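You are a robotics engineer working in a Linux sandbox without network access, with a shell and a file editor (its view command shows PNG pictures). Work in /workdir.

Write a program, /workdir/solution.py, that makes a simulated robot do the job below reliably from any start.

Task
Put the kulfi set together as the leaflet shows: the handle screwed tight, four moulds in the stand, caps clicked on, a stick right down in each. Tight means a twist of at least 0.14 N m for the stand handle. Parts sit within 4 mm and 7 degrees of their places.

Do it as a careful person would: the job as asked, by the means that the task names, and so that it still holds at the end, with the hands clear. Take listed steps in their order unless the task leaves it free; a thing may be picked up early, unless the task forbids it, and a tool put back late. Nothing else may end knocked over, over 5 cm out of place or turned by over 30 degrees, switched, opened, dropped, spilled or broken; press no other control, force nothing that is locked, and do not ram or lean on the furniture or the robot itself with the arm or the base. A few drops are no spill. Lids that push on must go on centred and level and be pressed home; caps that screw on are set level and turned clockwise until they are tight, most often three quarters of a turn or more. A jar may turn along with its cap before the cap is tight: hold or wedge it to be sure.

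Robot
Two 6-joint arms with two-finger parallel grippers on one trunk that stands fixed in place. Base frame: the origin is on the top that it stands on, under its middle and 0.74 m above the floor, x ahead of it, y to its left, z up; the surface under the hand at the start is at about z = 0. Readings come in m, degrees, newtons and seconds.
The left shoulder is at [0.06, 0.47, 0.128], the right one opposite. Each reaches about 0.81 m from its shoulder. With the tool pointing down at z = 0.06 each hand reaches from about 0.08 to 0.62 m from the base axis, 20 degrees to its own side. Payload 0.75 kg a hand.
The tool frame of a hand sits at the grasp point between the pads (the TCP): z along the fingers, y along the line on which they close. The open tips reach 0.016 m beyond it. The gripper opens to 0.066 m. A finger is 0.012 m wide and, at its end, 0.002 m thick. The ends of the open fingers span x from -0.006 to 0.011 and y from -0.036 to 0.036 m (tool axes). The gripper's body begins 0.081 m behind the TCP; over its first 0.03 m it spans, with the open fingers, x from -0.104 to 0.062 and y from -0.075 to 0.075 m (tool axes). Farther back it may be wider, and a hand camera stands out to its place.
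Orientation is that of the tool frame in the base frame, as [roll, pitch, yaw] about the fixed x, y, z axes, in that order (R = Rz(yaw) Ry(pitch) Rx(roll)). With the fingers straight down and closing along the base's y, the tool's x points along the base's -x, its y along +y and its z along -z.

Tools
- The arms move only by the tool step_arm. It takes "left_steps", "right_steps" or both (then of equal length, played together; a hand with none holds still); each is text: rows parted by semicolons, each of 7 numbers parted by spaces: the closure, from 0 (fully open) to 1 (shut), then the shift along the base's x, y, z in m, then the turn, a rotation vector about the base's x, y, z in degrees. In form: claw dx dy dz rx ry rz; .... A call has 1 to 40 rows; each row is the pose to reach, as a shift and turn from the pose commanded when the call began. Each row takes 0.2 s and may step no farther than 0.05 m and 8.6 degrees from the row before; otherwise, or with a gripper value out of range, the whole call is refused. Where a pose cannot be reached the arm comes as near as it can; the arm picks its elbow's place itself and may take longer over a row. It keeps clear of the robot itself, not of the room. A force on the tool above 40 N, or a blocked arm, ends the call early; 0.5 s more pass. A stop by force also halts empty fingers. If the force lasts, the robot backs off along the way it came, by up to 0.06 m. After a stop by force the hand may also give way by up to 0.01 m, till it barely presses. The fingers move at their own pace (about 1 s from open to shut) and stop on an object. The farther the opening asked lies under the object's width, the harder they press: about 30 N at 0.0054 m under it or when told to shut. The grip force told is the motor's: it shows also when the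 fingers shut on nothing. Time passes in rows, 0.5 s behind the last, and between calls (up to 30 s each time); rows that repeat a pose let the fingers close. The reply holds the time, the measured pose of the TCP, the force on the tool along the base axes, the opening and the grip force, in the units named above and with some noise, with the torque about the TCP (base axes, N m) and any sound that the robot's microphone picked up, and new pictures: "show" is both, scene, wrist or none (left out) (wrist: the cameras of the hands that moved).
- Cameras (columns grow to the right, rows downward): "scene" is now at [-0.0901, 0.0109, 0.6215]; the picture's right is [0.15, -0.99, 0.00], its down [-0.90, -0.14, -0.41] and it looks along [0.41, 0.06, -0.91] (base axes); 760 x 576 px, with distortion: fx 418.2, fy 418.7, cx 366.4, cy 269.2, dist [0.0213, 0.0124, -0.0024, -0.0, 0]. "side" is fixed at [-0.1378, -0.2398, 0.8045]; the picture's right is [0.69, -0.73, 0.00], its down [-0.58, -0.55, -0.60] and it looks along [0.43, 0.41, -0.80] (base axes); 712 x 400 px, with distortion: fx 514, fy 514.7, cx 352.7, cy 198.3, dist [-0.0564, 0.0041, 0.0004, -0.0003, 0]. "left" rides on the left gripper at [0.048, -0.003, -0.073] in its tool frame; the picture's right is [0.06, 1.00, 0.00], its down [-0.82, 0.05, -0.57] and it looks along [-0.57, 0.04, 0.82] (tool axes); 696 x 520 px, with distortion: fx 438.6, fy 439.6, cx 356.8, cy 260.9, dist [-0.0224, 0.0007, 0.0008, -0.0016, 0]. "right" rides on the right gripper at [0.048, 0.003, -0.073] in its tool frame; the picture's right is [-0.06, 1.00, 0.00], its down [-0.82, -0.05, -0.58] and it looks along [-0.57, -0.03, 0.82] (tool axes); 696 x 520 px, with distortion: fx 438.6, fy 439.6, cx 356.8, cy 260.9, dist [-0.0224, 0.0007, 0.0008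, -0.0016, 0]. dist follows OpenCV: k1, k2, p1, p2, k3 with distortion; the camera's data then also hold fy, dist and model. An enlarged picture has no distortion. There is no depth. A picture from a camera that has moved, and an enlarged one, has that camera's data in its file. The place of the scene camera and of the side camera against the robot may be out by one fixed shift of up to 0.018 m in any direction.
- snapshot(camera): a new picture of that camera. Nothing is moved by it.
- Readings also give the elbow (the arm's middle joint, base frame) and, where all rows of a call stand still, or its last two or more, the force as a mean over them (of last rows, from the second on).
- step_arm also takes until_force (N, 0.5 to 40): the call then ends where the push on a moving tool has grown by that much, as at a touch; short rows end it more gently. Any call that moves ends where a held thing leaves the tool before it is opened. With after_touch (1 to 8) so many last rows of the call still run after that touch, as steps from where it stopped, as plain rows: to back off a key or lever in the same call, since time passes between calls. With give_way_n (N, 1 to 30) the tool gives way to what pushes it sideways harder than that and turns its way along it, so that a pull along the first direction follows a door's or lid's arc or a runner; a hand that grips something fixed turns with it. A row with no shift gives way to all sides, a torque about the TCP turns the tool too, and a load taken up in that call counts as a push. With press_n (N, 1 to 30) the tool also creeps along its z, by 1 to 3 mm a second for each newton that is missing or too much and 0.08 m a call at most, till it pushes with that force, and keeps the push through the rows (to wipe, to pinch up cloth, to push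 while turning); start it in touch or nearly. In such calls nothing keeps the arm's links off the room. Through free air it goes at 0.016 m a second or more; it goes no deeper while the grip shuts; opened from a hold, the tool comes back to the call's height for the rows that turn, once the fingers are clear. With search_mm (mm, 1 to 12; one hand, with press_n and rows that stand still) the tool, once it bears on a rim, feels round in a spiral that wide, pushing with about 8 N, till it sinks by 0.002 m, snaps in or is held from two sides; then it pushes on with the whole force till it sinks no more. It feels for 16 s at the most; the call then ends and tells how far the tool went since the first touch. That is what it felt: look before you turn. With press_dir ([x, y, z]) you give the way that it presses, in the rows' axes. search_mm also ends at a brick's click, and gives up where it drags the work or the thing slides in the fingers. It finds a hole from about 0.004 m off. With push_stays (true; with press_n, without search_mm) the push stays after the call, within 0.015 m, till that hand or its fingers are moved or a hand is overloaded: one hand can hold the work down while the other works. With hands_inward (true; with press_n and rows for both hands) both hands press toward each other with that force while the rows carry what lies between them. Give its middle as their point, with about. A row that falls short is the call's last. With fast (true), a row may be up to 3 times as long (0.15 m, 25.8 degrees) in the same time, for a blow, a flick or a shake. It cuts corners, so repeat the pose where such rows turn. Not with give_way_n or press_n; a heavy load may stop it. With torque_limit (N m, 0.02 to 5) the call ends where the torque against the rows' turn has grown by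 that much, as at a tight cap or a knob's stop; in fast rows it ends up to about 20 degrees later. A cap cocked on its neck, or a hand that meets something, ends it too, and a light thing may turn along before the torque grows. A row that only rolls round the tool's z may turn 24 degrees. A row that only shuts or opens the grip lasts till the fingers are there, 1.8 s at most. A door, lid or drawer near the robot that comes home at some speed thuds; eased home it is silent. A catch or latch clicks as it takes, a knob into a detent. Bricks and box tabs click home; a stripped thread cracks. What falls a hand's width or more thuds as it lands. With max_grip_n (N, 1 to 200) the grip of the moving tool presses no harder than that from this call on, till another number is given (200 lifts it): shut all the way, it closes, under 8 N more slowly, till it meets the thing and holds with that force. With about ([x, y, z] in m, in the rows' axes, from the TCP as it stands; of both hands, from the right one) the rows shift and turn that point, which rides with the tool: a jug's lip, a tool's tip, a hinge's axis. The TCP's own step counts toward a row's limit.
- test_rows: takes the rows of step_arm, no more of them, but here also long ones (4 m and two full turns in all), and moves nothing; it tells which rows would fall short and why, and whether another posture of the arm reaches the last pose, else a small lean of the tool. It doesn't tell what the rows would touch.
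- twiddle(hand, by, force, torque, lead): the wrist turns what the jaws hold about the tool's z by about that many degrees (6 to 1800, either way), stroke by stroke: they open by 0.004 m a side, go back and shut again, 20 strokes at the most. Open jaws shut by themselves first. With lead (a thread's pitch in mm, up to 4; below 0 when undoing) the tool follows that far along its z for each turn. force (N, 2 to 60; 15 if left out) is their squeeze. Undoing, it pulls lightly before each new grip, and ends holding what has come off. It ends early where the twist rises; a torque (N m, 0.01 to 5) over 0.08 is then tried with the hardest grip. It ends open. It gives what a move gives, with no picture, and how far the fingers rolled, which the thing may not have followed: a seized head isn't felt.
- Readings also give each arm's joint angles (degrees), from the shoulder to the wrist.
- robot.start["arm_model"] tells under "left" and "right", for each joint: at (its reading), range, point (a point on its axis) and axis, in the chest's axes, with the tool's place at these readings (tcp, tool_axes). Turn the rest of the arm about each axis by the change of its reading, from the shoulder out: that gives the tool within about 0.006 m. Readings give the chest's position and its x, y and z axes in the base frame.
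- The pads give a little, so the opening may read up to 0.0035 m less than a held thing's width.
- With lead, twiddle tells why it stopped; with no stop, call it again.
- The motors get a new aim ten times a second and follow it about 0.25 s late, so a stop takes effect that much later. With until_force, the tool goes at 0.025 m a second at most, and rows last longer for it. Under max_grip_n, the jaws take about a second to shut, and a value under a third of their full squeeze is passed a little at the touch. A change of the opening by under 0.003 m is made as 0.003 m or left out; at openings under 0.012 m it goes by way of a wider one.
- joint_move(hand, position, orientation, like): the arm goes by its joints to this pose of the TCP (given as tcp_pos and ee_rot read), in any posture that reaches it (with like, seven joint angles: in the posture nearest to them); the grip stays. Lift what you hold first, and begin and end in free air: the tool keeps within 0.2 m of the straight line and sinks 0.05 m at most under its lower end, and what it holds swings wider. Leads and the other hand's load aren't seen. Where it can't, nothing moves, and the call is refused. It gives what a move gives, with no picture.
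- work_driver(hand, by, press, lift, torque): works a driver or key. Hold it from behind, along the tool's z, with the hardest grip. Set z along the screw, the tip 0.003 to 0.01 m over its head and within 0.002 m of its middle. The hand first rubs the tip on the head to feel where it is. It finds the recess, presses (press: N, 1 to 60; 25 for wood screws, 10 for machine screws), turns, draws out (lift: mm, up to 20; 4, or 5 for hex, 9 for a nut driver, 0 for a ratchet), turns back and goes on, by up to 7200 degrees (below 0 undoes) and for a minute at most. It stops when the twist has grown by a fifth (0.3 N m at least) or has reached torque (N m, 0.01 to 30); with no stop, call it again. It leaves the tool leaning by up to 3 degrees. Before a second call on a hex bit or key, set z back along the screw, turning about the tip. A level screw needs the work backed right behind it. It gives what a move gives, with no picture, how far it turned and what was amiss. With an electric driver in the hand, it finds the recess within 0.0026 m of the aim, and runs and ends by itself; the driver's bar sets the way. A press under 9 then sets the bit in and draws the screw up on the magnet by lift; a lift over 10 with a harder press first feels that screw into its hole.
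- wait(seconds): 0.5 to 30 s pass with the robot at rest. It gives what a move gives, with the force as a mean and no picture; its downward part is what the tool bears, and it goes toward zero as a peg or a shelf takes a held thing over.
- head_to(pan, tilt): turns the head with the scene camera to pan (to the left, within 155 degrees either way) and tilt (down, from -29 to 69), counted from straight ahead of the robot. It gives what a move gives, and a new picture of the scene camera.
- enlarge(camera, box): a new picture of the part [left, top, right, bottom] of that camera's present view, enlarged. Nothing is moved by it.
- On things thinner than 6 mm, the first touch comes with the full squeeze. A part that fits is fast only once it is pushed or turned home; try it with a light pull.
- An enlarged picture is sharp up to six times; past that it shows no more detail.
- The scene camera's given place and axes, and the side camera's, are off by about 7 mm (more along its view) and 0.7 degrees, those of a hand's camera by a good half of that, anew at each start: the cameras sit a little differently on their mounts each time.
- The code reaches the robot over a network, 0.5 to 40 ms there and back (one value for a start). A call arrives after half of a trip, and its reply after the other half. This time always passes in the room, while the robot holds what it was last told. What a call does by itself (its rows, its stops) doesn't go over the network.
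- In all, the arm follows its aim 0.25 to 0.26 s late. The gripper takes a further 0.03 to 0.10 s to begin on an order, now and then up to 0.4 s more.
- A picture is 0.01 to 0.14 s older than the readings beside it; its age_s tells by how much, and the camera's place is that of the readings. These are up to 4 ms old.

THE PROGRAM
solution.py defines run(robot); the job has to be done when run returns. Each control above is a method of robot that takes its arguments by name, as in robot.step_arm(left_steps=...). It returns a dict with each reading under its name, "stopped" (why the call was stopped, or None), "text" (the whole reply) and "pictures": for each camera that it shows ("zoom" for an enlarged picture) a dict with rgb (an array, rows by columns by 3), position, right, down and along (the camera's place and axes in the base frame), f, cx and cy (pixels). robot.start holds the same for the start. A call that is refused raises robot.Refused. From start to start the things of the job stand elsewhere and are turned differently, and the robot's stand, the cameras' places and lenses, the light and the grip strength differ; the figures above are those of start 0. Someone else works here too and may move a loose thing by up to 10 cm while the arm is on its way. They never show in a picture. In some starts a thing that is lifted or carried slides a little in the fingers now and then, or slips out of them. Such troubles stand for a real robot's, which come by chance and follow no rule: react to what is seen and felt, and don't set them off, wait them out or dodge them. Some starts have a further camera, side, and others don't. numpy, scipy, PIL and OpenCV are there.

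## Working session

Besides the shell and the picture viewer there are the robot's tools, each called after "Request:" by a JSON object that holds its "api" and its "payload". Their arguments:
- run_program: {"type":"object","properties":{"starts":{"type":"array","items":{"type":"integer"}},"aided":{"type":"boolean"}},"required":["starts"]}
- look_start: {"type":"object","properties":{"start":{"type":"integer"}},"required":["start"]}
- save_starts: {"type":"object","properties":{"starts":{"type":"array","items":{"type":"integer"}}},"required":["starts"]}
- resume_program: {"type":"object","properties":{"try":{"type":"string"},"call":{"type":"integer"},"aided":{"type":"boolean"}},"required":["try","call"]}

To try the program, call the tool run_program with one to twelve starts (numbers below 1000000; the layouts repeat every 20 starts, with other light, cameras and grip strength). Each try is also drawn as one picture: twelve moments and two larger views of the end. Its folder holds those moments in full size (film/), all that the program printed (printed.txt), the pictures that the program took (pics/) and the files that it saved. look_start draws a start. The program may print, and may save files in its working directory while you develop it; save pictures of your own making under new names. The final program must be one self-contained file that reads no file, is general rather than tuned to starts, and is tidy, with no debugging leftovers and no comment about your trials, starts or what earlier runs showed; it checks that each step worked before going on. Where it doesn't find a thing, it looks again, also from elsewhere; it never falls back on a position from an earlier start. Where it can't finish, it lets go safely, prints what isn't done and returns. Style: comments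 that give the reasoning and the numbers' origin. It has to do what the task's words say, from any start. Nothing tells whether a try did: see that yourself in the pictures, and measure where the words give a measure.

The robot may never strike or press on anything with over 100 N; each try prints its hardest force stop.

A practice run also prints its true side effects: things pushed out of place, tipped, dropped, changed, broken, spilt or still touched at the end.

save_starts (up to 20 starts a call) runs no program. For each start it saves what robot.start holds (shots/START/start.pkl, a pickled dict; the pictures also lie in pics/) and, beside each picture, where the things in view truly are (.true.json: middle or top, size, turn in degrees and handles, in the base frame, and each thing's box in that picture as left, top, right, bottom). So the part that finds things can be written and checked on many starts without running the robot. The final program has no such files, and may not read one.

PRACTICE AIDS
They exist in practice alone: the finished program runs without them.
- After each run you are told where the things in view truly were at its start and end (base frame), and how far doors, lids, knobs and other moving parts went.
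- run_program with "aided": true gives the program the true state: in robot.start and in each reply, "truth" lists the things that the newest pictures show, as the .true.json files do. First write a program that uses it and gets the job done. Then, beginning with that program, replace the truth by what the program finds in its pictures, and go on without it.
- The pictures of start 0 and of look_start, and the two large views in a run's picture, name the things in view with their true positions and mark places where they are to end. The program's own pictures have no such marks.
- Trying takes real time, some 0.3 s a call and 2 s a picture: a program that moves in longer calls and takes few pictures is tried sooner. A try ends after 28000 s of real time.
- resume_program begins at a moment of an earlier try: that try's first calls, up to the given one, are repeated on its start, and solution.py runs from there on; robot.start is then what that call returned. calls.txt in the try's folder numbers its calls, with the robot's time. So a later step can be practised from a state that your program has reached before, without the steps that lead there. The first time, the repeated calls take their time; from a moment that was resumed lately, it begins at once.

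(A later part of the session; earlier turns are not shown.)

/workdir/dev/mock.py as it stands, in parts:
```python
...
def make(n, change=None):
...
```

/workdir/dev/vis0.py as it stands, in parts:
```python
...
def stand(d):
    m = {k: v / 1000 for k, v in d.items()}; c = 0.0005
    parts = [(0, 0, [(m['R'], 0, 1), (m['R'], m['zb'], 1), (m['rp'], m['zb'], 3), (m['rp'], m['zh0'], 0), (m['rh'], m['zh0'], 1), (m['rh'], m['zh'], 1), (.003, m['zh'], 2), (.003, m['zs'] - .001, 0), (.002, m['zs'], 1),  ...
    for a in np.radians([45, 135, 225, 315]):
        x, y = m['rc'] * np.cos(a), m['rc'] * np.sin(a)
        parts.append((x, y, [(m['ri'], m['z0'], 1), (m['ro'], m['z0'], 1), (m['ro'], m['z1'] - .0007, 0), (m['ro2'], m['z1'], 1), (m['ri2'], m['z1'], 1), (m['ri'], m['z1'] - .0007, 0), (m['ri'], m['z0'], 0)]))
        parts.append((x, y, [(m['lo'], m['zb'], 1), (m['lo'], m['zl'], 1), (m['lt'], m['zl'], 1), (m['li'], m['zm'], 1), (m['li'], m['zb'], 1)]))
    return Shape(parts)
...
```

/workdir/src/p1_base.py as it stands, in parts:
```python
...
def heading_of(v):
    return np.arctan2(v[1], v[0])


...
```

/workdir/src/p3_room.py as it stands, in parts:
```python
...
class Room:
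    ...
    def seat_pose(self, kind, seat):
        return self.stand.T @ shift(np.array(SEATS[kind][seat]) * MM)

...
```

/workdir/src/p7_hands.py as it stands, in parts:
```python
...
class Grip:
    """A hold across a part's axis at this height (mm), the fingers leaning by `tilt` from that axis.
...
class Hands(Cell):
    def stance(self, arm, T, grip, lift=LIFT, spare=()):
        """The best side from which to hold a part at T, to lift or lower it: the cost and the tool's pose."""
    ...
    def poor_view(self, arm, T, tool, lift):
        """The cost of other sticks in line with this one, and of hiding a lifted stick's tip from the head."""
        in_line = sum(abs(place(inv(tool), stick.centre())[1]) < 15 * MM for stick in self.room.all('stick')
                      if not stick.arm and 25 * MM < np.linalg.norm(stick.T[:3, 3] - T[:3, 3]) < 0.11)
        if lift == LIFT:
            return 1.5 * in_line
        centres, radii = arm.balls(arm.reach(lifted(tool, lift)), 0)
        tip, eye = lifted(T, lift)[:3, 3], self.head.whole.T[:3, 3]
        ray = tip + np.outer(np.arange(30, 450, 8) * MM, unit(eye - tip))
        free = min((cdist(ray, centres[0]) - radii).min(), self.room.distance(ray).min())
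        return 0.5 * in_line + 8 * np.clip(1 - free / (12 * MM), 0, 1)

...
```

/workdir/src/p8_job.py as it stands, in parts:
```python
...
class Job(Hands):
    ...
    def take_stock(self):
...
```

```bash
cd /workdir && sed -i 's/np.arange(30, 450, 8)/np.arange(30, 330, 8)/' src/p7_hands.py && cd dev && cat > t4.py <<'EOF'
from mock import *
for n in (0, 2, 16, 8, 7):
    job = make(n); job.take_stock(); room = job.room
    h = room.all('handle')[0]; h.seat = 0; h.fast = True; h.T = room.seat_pose('handle', 0)
    for seat in range(4):
        T = room.seat_pose('mould', seat)
        print(n, seat, round(np.degrees(heading_of(T[:3, 3] - room.stand.T[:3, 3]))), [[round(job.stance(a, T, Grip(h, t, 37), .065)[0], 1) for h, t in ((62, 45), (62, 60), (62, 75), (72, 45), (72, 60), (72, 75))] for a in job.arms])
    print('   pick', [[round(job.stance(job.arms[0], p.T, Grip(h, t, 37), spare=[p])[0], 1) for h, t in ((62, 45), (62, 60), (62, 75), (72, 45), (72, 60), (72, 75))] for p in room.all('mould')])
EOF
python3 t4.py | sed 's/np.float64(\([0-9.inf]*\))/\1/g'
```

```text
0 0 -29 [[1.7, 1.8, 2.9, 1.2, 1.1, 1.5], [1.4, 1.4, 2.1, 0.8, 0.7, 1.0]]
0 1 61 [[0.9, 1.0, 2.0, 0.3, 0.4, 1.1], [inf, inf, inf, inf, inf, inf]]
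0 2 151 [[0.9, 1.1, 1.5, 0.3, 0.4, 0.8], [1.7, 2.1, 3.9, 1.1, 1.4, 2.5]]
0 3 -119 [[1.1, 1.4, 2.1, 0.5, 0.8, 1.0], [1.1, 1.2, 1.7, 0.5, 0.5, 1.0]]
   pick [[inf, 1.5, 1.1, inf, 3.0, 2.8], [inf, 1.5, 1.0, inf, 3.0, 2.7], [4.9, 1.8, 1.0, inf, 3.4, 2.7], [5.0, 2.0, 1.1, inf, 3.6, 2.8]]
2 0 -42 [[inf, inf, inf, inf, inf, inf], [0.9, 1.0, 1.4, 0.3, 0.3, 0.7]]
2 1 48 [[1.1, 1.1, 2.4, 0.5, 0.5, 0.8], [inf, inf, inf, inf, inf, inf]]
2 2 138 [[1.0, 1.2, 1.4, 0.4, 0.5, 0.7], [1.0, 1.3, 1.7, 0.4, 0.6, 0.8]]
2 3 -132 [[1.5, 1.6, 2.9, 0.9, 1.0, 1.5], [0.9, 1.0, 1.4, 0.3, 0.4, 0.7]]
   pick [[inf, 1.6, 1.0, inf, 3.2, 2.7], [inf, 1.9, 1.1, inf, 3.5, 2.8], [inf, 3.3, 1.5, inf, inf, 3.3], [inf, 5.1, 2.1, inf, inf, 5.4]]
16 0 -48 [[2.5, 2.5, 3.7, 2.0, 2.0, 2.4], [2.8, 2.2, 4.2, 2.3, 1.5, 2.9]]
16 1 42 [[0.9, 1.1, 3.2, 0.3, 0.4, 1.6], [inf, inf, inf, inf, inf, inf]]
16 2 132 [[1.0, 1.2, 2.0, 0.4, 0.6, 1.1], [inf, inf, 5.3, inf, inf, 3.9]]
16 3 -138 [[0.9, 1.0, 1.4, 0.3, 0.4, 0.7], [1.8, 1.7, 1.8, 1.2, 1.1, 1.1]]
   pick [[inf, 1.5, 1.1, inf, 3.1, 2.7], [inf, 1.5, 1.0, inf, 3.1, 2.7], [inf, 2.4, 1.1, inf, 4.2, 2.8], [inf, 2.7, 1.2, inf, 4.6, 2.9]]
8 0 -45 [[2.4, 2.2, 3.6, 2.0, 1.7, 2.1], [0.9, 1.0, 1.3, 0.3, 0.4, 0.5]]
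8 1 45 [[0.9, 1.0, 1.8, 0.3, 0.4, 0.8], [inf, 3.8, inf, inf, 2.9, inf]]
8 2 135 [[1.0, 1.1, 1.7, 0.3, 0.5, 0.9], [inf, inf, 3.9, inf, inf, 2.6]]
8 3 -135 [[1.9, 1.9, 3.4, 1.3, 1.2, 2.0], [1.2, 1.2, 2.0, 0.6, 0.6, 0.9]]
   pick [[inf, 1.5, 1.1, inf, 3.0, 2.7], [inf, 1.4, 1.0, inf, 2.9, 2.6], [3.5, 1.6, 1.0, inf, 3.2, 2.7], [4.0, 1.8, 1.1, inf, 3.4, 2.8]]
7 0 -54 [[inf, inf, inf, inf, inf, inf], [1.1, 1.1, 2.4, 0.5, 0.5, 1.1]]
7 1 36 [[0.9, 1.0, 1.7, 0.3, 0.4, 0.8], [inf, inf, inf, inf, inf, inf]]
7 2 126 [[1.0, 1.0, 1.4, 0.4, 0.4, 0.7], [2.0, 1.7, 2.8, 1.5, 1.1, 1.5]]
7 3 -144 [[0.9, 1.1, 1.4, 0.3, 0.5, 0.7], [1.0, 1.1, 1.5, 0.4, 0.5, 0.8]]
   pick [[inf, 1.5, 1.0, inf, 3.1, 2.7], [inf, 1.6, 1.0, inf, 3.1, 2.7], [inf, 2.9, 1.2, inf, 4.8, 2.9], [inf, 3.4, 1.4, inf, inf, 3.1]]
```

```bash
cd /workdir && ls && wc -l src/*.py dev/*.py && cat src/p1*.py
```

```text
dev
m.png
m0.png
m1.png
mont.py
pics
runs
shots
solution.py
src
src_v1
start0
   483 src/p1_base.py
   326 src/p2_arm.py
   155 src/p3_room.py
   141 src/p4_sense.py
    80 src/p5_find.py
   189 src/p6_cell.py
   205 src/p7_hands.py
   306 src/p8_job.py
    17 dev/a1.py
    20 dev/a2.py
    16 dev/a3.py
    30 dev/a4.py
    31 dev/a5.py
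    12 dev/a6.py
    34 dev/a7.py
    23 dev/a8.py
     6 dev/b1.py
     8 dev/b2.py
    17 dev/b3.py
     2 dev/build.py
     5 dev/c1.py
    16 dev/c2.py
    10 dev/g1.py
    16 dev/g2.py
    41 dev/g3.py
    32 dev/g4.py
    79 dev/harness.py
    33 dev/kin0.py
    39 dev/lib0.py
    67 dev/mock.py
    19 dev/t1.py
     9 dev/t2.py
    13 dev/t3.py
     8 dev/t4.py
   158 dev/vis0.py
  2646 total
"""Puts the kulfi set together: handle, four moulds, four caps, four sticks."""
import copy
import itertools

import cv2
import numpy as np
from scipy.optimize import least_squares
from scipy.sparse.csgraph import dijkstra
from scipy.spatial.distance import cdist
from scipy.spatial.transform import Rotation

MM = 1e-3
DEG = np.pi / 180
X, Y, Z = np.eye(3)


class Trouble(Exception):
    """A step did not work out: the scene has to be looked at afresh."""


def first(item):
    return item[0]


# ---------------------------------------------------------------------------------------------
# Poses: 4 x 4 matrices; small differences between them as (shift, rotation vector), base axes
# ---------------------------------------------------------------------------------------------

def rot(vector):
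    return cv2.Rodrigues(np.asarray(vector, float))[0]


def pose(R=None, p=(0, 0, 0)):
    T = np.eye(4)
    if R is not None:
        T[:3, :3] = R
    T[:3, 3] = p
    return T


def shift(p):
    return pose(None, p)


def lifted(T, height):
    return shift(height * Z) @ T


def spin(angle):
    return pose(rot(angle * Z))


def inv(T):
    return pose(T[:3, :3].T, -T[:3, :3].T @ T[:3, 3])


def place(T, points):
    """Points moved by a pose, or one point moved by each of many poses."""
    return np.asarray(points) @ np.swapaxes(T[..., :3, :3], -1, -2) + T[..., :3, 3]


def nudge(T, step):
    return pose(rot(step[3:]) @ T[:3, :3], T[:3, 3] + step[:3])


def gap(A, B):
    """The step that nudges pose A onto pose B."""
    return np.r_[B[:3, 3] - A[:3, 3], Rotation.from_matrix(B[:3, :3] @ A[:3, :3].T).as_rotvec()]


def unit(v):
    return v / (np.linalg.norm(v, axis=-1, keepdims=True) + 1e-12)


def angle_between(a, b):
    return np.arccos(np.clip(unit(a) @ unit(b), -1, 1))


def swing(a, b):
    """The shortest rotation that takes direction a to direction b."""
    return rot(unit(np.cross(a, b)) * angle_between(a, b))


def heading_of(v):
    return np.arctan2(v[1], v[0])


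def wrap(angle, period=2 * np.pi):
    return (angle + period / 2) % period - period / 2


def on_table(T):
    """The same place and turn, but level and on the table top."""
    return shift(T[:3, 3] * (1, 1, 0)) @ spin(heading_of(T[:3, 0]))


def hand_axes(heading, tilt):
    """Fingers down but for a lean towards the heading; they close level, the camera is behind."""
    return rot(heading * Z) @ rot(-tilt * Y) @ np.diag([-1.0, 1.0, -1.0])


def belief(across, along, tilt, twist, R=np.eye(3), pivot=np.zeros(3)):
    """Information matrix of a pose that is known to these tolerances about the z axis of R.

    The shifts are those of the pivot, a point given from the pose's origin in base axes.
    """
    at_pivot = np.eye(6)
    at_pivot[:3, 3:] = np.cross(np.eye(3), pivot).T
    axes = np.kron(np.eye(2), R.T) @ at_pivot
    return axes.T @ np.diag(np.array([across, across, along, tilt, tilt, twist]) ** -2.0) @ axes


# ---------------------------------------------------------------------------------------------
# Shapes
# ---------------------------------------------------------------------------------------------

RIM, SIDE = 1, 2    # a profile's corner shows as a circle; the band after it shows as an outline


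def outside(*excess):
    """Distance to a box or cylinder, from how far a point lies beyond it along each of its axes."""
    excess = np.array(excess)
    return np.linalg.norm(np.maximum(excess, 0), axis=0) + np.minimum(excess.max(axis=0), 0)


class Turned:
    """A body made of solids of revolution, each (x, y, profile of (radius, height, flags)) in mm.

    `bulk` is a few cylinders (x, y, radius, bottom, top) round it, for keeping clear of it.
    """

    def __init__(self, solids, bulk):
        self.solids = solids
        self.corners = np.array([(x, y, r, z) for x, y, row in solids for r, z, _ in row]) * MM
        self.flags = np.array([flag for _, _, row in solids for _, _, flag in row])
        ends = np.cumsum([len(row) for _, _, row in solids]) - 1
        self.bands = np.setdiff1d(np.arange(len(self.flags)), ends)
        self.bulk = np.array(bulk) * MM
        self.skin = np.array([(x + r * np.cos(a), y + r * np.sin(a), z) for x, y, r, bottom, top in self.bulk
                              for z in np.linspace(bottom, top, 2 + int((top - bottom) / (14 * MM)))
                              for a in np.linspace(0, 2 * np.pi, 3 + int(r / (2.5 * MM)), endpoint=False)])
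        self.height = self.corners[:, 3].max()
        self.middle = self.height / 2 * Z
        self.size = np.linalg.norm(self.skin - self.middle, axis=1).max()

    def distance(self, points):
        x, y, z = points.T[:, :, None]
        cx, cy, radius, bottom, top = self.bulk.T
        return outside(np.hypot(x - cx, y - cy) - radius, np.maximum(bottom - z, z - top)).min(axis=1)

    def edges(self, eye, step):
        """Points on the edges that show from the eye, and the edges' directions there."""
        points, tangents = [], []
        for x, y, r, z in self.corners[self.flags & RIM > 0]:
            a = np.linspace(0, 2 * np.pi, max(10, int(2 * np.pi * r / step)), endpoint=False)
            points.append(np.c_[x + r * np.cos(a), y + r * np.sin(a), np.full(len(a), z)])
            tangents.append(np.c_[-np.sin(a), np.cos(a), np.zeros(len(a))])
        for i in np.flatnonzero(self.flags & SIDE):
            (x, y, r0, z0), (_, _, r1, z1) = self.corners[i:i + 2]
            to_eye = eye[:2] - (x, y)
            cosine = (r0 + (r1 - r0) / (z1 - z0) * (eye[2] - z0)) / (np.hypot(*to_eye) + 1e-9)
            if abs(cosine) >= 1:
                continue
            count = max(2, int(abs(z1 - z0) / step))
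            for a in heading_of(to_eye) + np.arccos(cosine) * np.array([1, -1]):
                out = np.array([np.cos(a), np.sin(a), 0])
                line = (r1 - r0) * out + (z1 - z0) * Z
                points.append((x, y, z0) + r0 * out + np.outer(np.arange(0.5, count) / count, line))
                tangents.append(np.tile(unit(line), (count, 1)))
        points, tangents = np.concatenate(points), np.concatenate(tangents)
        shown = ~self.hides(eye, points)
        return points[shown], tangents[shown]

    def hides(self, eye, points):
        """Whether the ray from the eye meets one of the body's cones or flats before the point."""
        rays = unit(points - eye)
        reach = np.linalg.norm(points - eye, axis=1)[:, None] - 0.4 * MM
        dx, dy, dz = rays.T[:, :, None]
        x, y, r0, z0 = self.corners[self.bands].T
        r1, z1 = self.corners[self.bands + 1, 2:].T
        ox, oy, flat = eye[0] - x, eye[1] - y, z0 == z1
        with np.errstate(all='ignore'):
            t = (z0 - eye[2]) / dz
            r = np.hypot(ox + t * dx, oy + t * dy)
            hit = flat & ((r - r0) * (r - r1) <= 0) & (t > 0) & (t < reach)
            slope = (r1 - r0) / (z1 - z0)
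            r = r0 + slope * (eye[2] - z0)
            a = dx ** 2 + dy ** 2 - (slope * dz) ** 2
            b = ox * dx + oy * dy - r * slope * dz
            root = np.sqrt(b ** 2 - a * (ox ** 2 + oy ** 2 - r ** 2))
            for t in ((-b - root) / a, (-b + root) / a):
                z = eye[2] + t * dz
                hit |= ~flat & ((z - z0) * (z - z1) <= 0) & (t > 0) & (t < reach)
        return hit.any(axis=1)


class Wires:
    """A body known only by some straight edges, each a pair of points in mm."""

    def __init__(self, lines):
        self.lines = np.array(lines, float) * MM
        self.middle = self.lines.mean(axis=(0, 1))
        self.size = np.linalg.norm(self.lines - self.middle, axis=2).max()

    def edges(self, eye, step):
        points, tangents = [], []
        for a, b in self.lines:
            count = max(4, int(np.linalg.norm(b - a) / step))
            points.append(a + np.outer(np.arange(1, count) / count, b - a))
            tangents.append(np.tile(unit(b - a), (count - 1, 1)))
        return np.concatenate(points), np.concatenate(tangents)


class Furniture(Wires):
    """A thing that is only kept clear of: edges to find it by, and boxes (two corners, mm) round it."""

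    def __init__(self, lines, boxes):
        super().__init__(lines)
        boxes = np.array(boxes) * MM
        self.low, self.high = boxes.min(axis=1), boxes.max(axis=1)
        self.skin = np.array([corner for box in boxes for corner in itertools.product(*box.T)])
        self.size = np.linalg.norm(self.skin - self.middle, axis=1).max()

    def distance(self, points):
        excess = np.maximum(self.low - points[:, None], points[:, None] - self.high)
        return outside(*np.moveaxis(excess, -1, 0)).min(axis=1)

    def hides(self, eye, points):
        """As for a turned body; a point that only just dips into a box is taken to rest on it."""
        rays = unit(points - eye)[:, None] + 1e-9
        a, b = (self.low - eye) / rays, (self.high - eye) / rays
        enter, leave = np.minimum(a, b).max(axis=2), np.maximum(a, b).min(axis=2)
        reach = np.linalg.norm(points - eye, axis=1)[:, None] - 6 * MM
        return ((0 < enter) & (enter < leave) & (enter < reach)).any(axis=1)


def frame_lines(x, y, z, corner=0):
    """The sides of a level rectangle with these half sizes, less its rounded corners."""
    return np.array([[(-x + corner, side * y, z), (x - corner, side * y, z)] for side in (1, -1)]
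                    + [[(side * x, -y + corner, z), (side * x, y - corner, z)] for side in (1, -1)], float)


def tray_boxes(x, y):
    """A tray's floor, 4 mm thick, and its rim, 5 mm wide and 12 mm high."""
    return ([[(-x, -y, 0), (x, y, 4)]] + [[(-x, side * y, 0), (x, side * (y - 5), 12)] for side in (1, -1)]
            + [[(side * x, -y, 0), (side * (x - 5), y, 12)] for side in (1, -1)])


# The parts' sizes, in mm, were measured by fitting these profiles to close pictures from many
# sides. Each part's z is its axis, pointing up once it is in its place, from z = 0 at its foot.
RINGS = [(51 * np.cos(a), 51 * np.sin(a)) for a in np.array([45, 135, 225, 315]) * DEG]
STAND = Turned(
    [(0, 0, [(75.7, 0, RIM), (75.7, 4, RIM), (9, 4, RIM | SIDE), (9, 50, 0), (13, 50, 0),
             (13, 54, RIM), (3, 54, SIDE), (3, 62, 0), (2, 63, RIM), (0, 63, 0)])]
    + [(x, y, [(18.1, 50, RIM), (22.3, 50, RIM), (22.3, 53.4, 0), (22, 54, RIM), (19.1, 54, RIM),
               (18.1, 53.2, 0), (18.1, 50, 0)]) for x, y in RINGS]
    + [(x, y, [(17.6, 4, RIM), (17.6, 9, RIM), (15.8, 9, RIM), (12.8, 6, 0), (12.8, 4, RIM)])
       for x, y in RINGS],
    [(0, 0, 76, 0, 9), (0, 0, 13, 0, 54), (0, 0, 3, 54, 63)]
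    + [(x * share, y * share, radius, 50, 54) for x, y in RINGS for share, radius in ((1, 22.3), (0.4, 6))])
HANDLE = Turned(
    [(0, 0, [(0, 0, 0), (9.5, 0, RIM | SIDE), (9.5, 11.6, RIM), (5, 16.2, RIM | SIDE), (5, 100, 0),
             (13.7, 103, RIM | SIDE), (13.7, 119, 0), (12.1, 121, RIM), (0, 121, 0)])],
    [(0, 0, 9.5, 0, 16), (0, 0, 5, 16, 100), (0, 0, 14, 100, 121)])
MOULD = Turned(
    [(0, 0, [(0, 0, 0), (11, 0, RIM | SIDE), (20, 74, SIDE), (20, 88, RIM), (19, 88, RIM),
             (19, 74, 0), (10, 1, 0), (0, 1, 0)])],
    [(0, 0, 14, 0, 24), (0, 0, 17, 24, 49), (0, 0, 20, 49, 88)])
CAP = Turned(
    [(0, 0, [(3.3, 11, RIM), (21, 11, 0), (21, 0, RIM), (23.8, 0, RIM | SIDE), (23.8, 12.9, 0),
             (22.9, 14, RIM), (7.7, 14, RIM | SIDE), (7.7, 22, RIM), (5.4, 22, RIM), (3.3, 15, 0),
             (3.3, 11, 0)])],
    [(0, 0, 24, 0, 14), (0, 0, 8, 14, 22)])
STICK = Turned(
    [(0, 0, [(0, 0, 0), (1.7, 0, RIM), (2.5, 1.5, SIDE), (2.5, 133.5, 0), (1.7, 135, RIM),
             (0, 135, 0)])],
    [(0, 0, 2.5, 0, 135)])
# One tray carries a block with four holes for the sticks, the other a pair of cradles for each mould.
HOLES = [(x, -65) for x in (-95, -50, -5, 40)]
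CRADLES = [(x, y) for x in (-64, 64) for y in (-40, 40)]
CAP_TRAY = Furniture([*frame_lines(135, 115, 11, 12), *frame_lines(87.5, 15.5, 36) + (-27.5, -65, 0)],
                     tray_boxes(135, 115) + [[(-115, -80.5, 0), (60, -49.5, 36)]])
MOULD_TRAY = Furniture(frame_lines(135, 95, 11, 12),
                       tray_boxes(135, 95) + [[(x + along - 3, y - half, 0), (x + along + 3, y + half, 26)]
                                              for x, y in CRADLES for along, half in ((-30.5, 25), (34.5, 32))])
# The leaflet is found by its outline and the lines between its drawings.
LEAFLET = Furniture([[(0, y, low), (0, y, high)] for y, low, high in (
    (-210, 0, 290), (210, 0, 290), (101, 7, 269), (0, 138, 269), (-101, 138, 269), (-50, 7, 138))]
    + [[(0, -202, z), (0, 202, z)] for z in (0, 138, 269)], [[(-2, -212, -5), (42, 212, 305)]])
SHAPES = {'leaflet': LEAFLET, 'cap tray': CAP_TRAY, 'mould tray': MOULD_TRAY,
          'stand': STAND, 'handle': HANDLE, 'mould': MOULD, 'cap': CAP, 'stick': STICK}
# Where the parts end up, in mm in the stand's frame, in the order of the leaflet's steps.
SEATS = {'handle': [(0, 0, 54)], 'mould': [(x, y, 4) for x, y in RINGS],
         'cap': [(x, y, 82) for x, y in RINGS], 'stick': [(x, y, 5) for x, y in RINGS]}


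def finger_corners(opening):
    """Corners of both fingers in the tool's frame, in mm: per finger its tip, waist and root.

    The tip and the waist were fitted to the hand cameras' pictures at several openings.
    """
    levels = [(15, -0.6, 9.3, 0, 1.4), (-25, -15.1, 17.3, 4, 19.3), (-50, -23, 23, 4, 24)]
    return np.array([[(x, side * (opening / 2 / MM - 0.4 + y), z) for z, x0, x1, y0, y1 in levels
                      for x in (x0, x1) for y in (y0, y1)] for side in (1, -1)])


def finger_edges(opening):
    """The fingers' outline as their own camera sees it."""
    return Wires([(f[a], f[b]) for f in finger_corners(opening) for a, b in [(3, 7), (0, 4), (0, 2)]])


class Part:
    """One thing of the set: where it is, and whether a hand holds it or it is in its place."""

    def __init__(self, kind, T):
        self.kind, self.shape, self.T = kind, SHAPES[kind], T
        self.arm = self.grip = None     # the arm that holds it, and how
        self.seat = None        # which of its kind's seats it has on the stand, once it is there
        self.fast = False       # whether it is also screwed or clicked home, where that is needed

    def centre(self):
        return place(self.T, self.shape.middle)


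# ---------------------------------------------------------------------------------------------
# Seeing: a shape's edges are drawn into a picture and slid onto the edges found there
# ---------------------------------------------------------------------------------------------

class View:
    """A picture without its distortion, and the pose T of the camera that took it."""

    def __init__(self, picture, T=None):
        self.f = np.array([picture['f'], picture.get('fy', picture['f'])])
        self.c = np.array([picture['cx'], picture['cy']])
        self.size = np.array(picture['rgb'].shape[1::-1])
        rgb = picture['rgb']
        if 'dist' in picture:
            K = np.array([[self.f[0], 0, self.c[0]], [0, self.f[1], self.c[1]], [0, 0, 1]])
            maps = cv2.initUndistortRectifyMap(K, np.array(picture['dist'], float), None, K,
                                               tuple(map(int, self.size)), cv2.CV_32FC1)
            rgb = cv2.remap(rgb, *maps, cv2.INTER_CUBIC, borderMode=cv2.BORDER_REPLICATE)
        self.rgb = cv2.GaussianBlur(rgb.astype(np.float32), (0, 0), 0.6)
        self.T = camera_pose(picture) if T is None else T
        self.masked = np.zeros(rgb.shape[:2], bool)     # pixels hidden by the robot itself
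        self.changed = self.masked.copy()               # pixels known to differ from an earlier picture
        self.maps = {}

    def pixels(self, points):
        local = place(inv(self.T), points)
        return local[..., :2] / np.maximum(local[..., 2:], 5 * MM) * self.f + self.c

    def rays(self, pixels):
        flat = (np.asarray(pixels) - self.c) / self.f
        return np.concatenate([flat, np.ones_like(flat[..., :1])], axis=-1) @ self.T[:3, :3].T

    def on_level(self, pixels, height):
        rays = self.rays(pixels)
        return self.T[:3, 3] + rays * (height - self.T[2, 3]) / rays[..., 2:]

    def pixel_size(self, point):
        return np.linalg.norm(point - self.T[:3, 3]) / self.f[0]

    def inside(self, pixels, border=4):
        return ((pixels > border) & (pixels < self.size - 1 - border)).all(axis=-1)

    def silhouette(self, points, margin=0):
        """The pixels that the convex body with these corners covers."""
        hull = cv2.convexHull(np.clip(self.pixels(points), -8000, 8000).astype(np.int32))
        covered = cv2.fillConvexPoly(np.zeros(self.masked.shape, np.uint8), hull, 1)
        return cv2.polylines(covered, [hull], True, 1, 2 * margin + 1) > 0

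    def outline(self, shape, T, others=(), spacing=4):
        """The shape's edge points that this picture shows, their pixels and the edges' normals."""
        eye = self.T[:3, 3]
        step = spacing * self.pixel_size(place(T, shape.middle))
        points, tangents = shape.edges(place(inv(T), eye), step)
        points, tangents = place(T, points), tangents @ T[:3, :3].T
        pixels = self.pixels(points)
        keep = self.inside(pixels)
        keep[keep] = ~self.masked[pixels[keep, 1].astype(int), pixels[keep, 0].astype(int)]
        rays = unit(points - eye)
        for part in others:
            near = keep & (np.linalg.norm(np.cross(rays, part.centre() - eye), axis=1) < part.shape.size)
            if near.any():
                local = inv(part.T)
                keep[near] = ~part.shape.hides(place(local, eye), place(local, points[near]))
        along = unit(self.pixels(points[keep] + 0.1 * MM * tangents[keep]) - pixels[keep])
        return points[keep], pixels[keep], along[:, ::-1] * (1, -1)

    def match(self, pixels, normals, blur):
        """How far along each normal the picture's edge lies, and how sure that is (0 to 1).

        All edges within a few `blur` pixels get a vote, so none has to be chosen too early.
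        """
        reach = max(3, 2.5 * blur) + 2
        offsets = np.arange(-reach, reach + 0.1, 0.5)
        profile = 0
        for aside in (-1.5, 0, 1.5):
            at = (pixels + aside * normals[:, ::-1] * (1, -1))[:, None] + offsets[:, None] * normals[:, None]
            profile += cv2.remap(self.rgb, at.astype(np.float32), None, cv2.INTER_LINEAR,
                                 borderMode=cv2.BORDER_REPLICATE) / 3
        slope = np.linalg.norm(profile[:, 2:] - profile[:, :-2], axis=2)
        a, b, c = slope[:, :-2], slope[:, 1:-1], slope[:, 2:]
        peak = (b > a) & (b >= c)
        where = offsets[2:-2] + 0.25 * peak * (a - c) / np.minimum(a - 2 * b + c, -1e-6)
        # A slope of 8 grey levels a pixel counts half: the grain stays well under that.
        votes = peak * b ** 2 / (b ** 2 + 8 ** 2) * np.exp(-0.5 * (where / blur) ** 2)
        total = votes.sum(axis=1)
        return (votes * where).sum(axis=1) / (total + 1e-9), total / (total + 0.2)

    def edge_maps(self, shrink):
        """For eight directions, how much edge of that direction each pixel has over its surround."""
        if shrink not in self.maps:
            small = cv2.resize(self.rgb, None, fx=1 / shrink, fy=1 / shrink, interpolation=cv2.INTER_AREA)
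            gx, gy = (cv2.Sobel(small, cv2.CV_32F, *order, scale=0.25) for order in ((1, 0), (0, 1)))
            xx, xy, yy = (gx * gx).sum(axis=2), (gx * gy).sum(axis=2), (gy * gy).sum(axis=2)
            self.maps[shrink] = []
            for a in np.arange(8) * np.pi / 8:
                share = np.cos(a) ** 2 * xx + np.sin(2 * a) * xy + np.sin(a) ** 2 * yy
                edge = (share / (xx + yy + 1e-6)) ** 4 * (xx + yy) / (xx + yy + 15 ** 2)
                edge = cv2.GaussianBlur(edge.astype(np.float32), (0, 0), 1)
                self.maps[shrink].append(edge - cv2.GaussianBlur(edge, (0, 0), 6))
        return self.maps[shrink]


def camera_pose(picture):
    axes = np.array([picture['right'], picture['down'], picture['along']], float).T
    return pose(Rotation.from_matrix(axes).as_matrix(), picture['position'])


def search(view, shape, guesses, reach, others=(), level=True, shrink=2):
    """Slides each guessed pose up to `reach` pixels over the picture; (merit, pose), best first.

    A slid pose keeps its height if `level`, else it swings round the camera.
    """
    k = int(reach / shrink) + 1
    maps = [np.pad(edge, k + 1) for edge in view.edge_maps(shrink)]
    found = []
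    for T in guesses:
        _, pixels, normals = view.outline(shape, T, others, spacing=4 * shrink)
        if len(pixels) < 10:
            continue
        directions = np.round(np.arctan2(normals[:, 1], normals[:, 0]) * 8 / np.pi).astype(int) % 8
        total = np.zeros((2 * k + 1, 2 * k + 1), np.float32)
        for (u, v), d in zip(np.round((pixels + 0.5) / shrink + 0.5).astype(int), directions):
            total += maps[d][v:v + 2 * k + 1, u:u + 2 * k + 1]
        slide = (np.array(np.unravel_index(total.argmax(), total.shape)[::-1]) - k) * shrink
        middle, eye = place(T, shape.middle), view.T[:3, 3]
        pixel = view.pixels(middle) + slide
        if level:
            move = shift(view.on_level(pixel, middle[2]) - middle)
        else:
            move = shift(eye) @ pose(swing(middle - eye, view.rays(pixel))) @ shift(-eye)
        found.append((total.max() / len(pixels), move @ T))
    return sorted(found, key=lambda item: -item[0])


def fit(views, shape, T, trust, expected=None, others=(), blurs=(4, 3, 2, 1.5, 1, 1)):
    """Pulls pose T onto the pictures' edges; returns it and the share of its edges that was found.

    `trust` is the information matrix that holds it to the expected pose (T itself if not given).
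    """
    expected = T if expected is None else expected
    share = 0
    for blur in np.repeat(blurs, 2):
        H, g, weights = trust.copy(), trust @ gap(T, expected), []
        for view in views:
            points, pixels, normals = view.outline(shape, T, others)
            if len(points) < 5:
                continue
            miss, weight = view.match(pixels, normals, blur)
            local = place(inv(view.T), points)
            slant = -(normals * local[:, :2]).sum(axis=1) / local[:, 2]
            push = view.f[0] / local[:, 2:] * np.c_[normals, slant] @ view.T[:3, :3].T
            J = np.c_[push, np.cross(points - T[:3, 3], push)]
            weights.append(weight)
            weight = weight / (2 * blur) ** 2       # neighbouring points err together
            H += J.T @ (J * weight[:, None])
            g += J.T @ (weight * miss)
        if sum(map(len, weights)) < 15:
            return T, 0.0
        T, share = nudge(T, np.linalg.solve(H, g)), np.concatenate(weights).mean()
    return T, share
```

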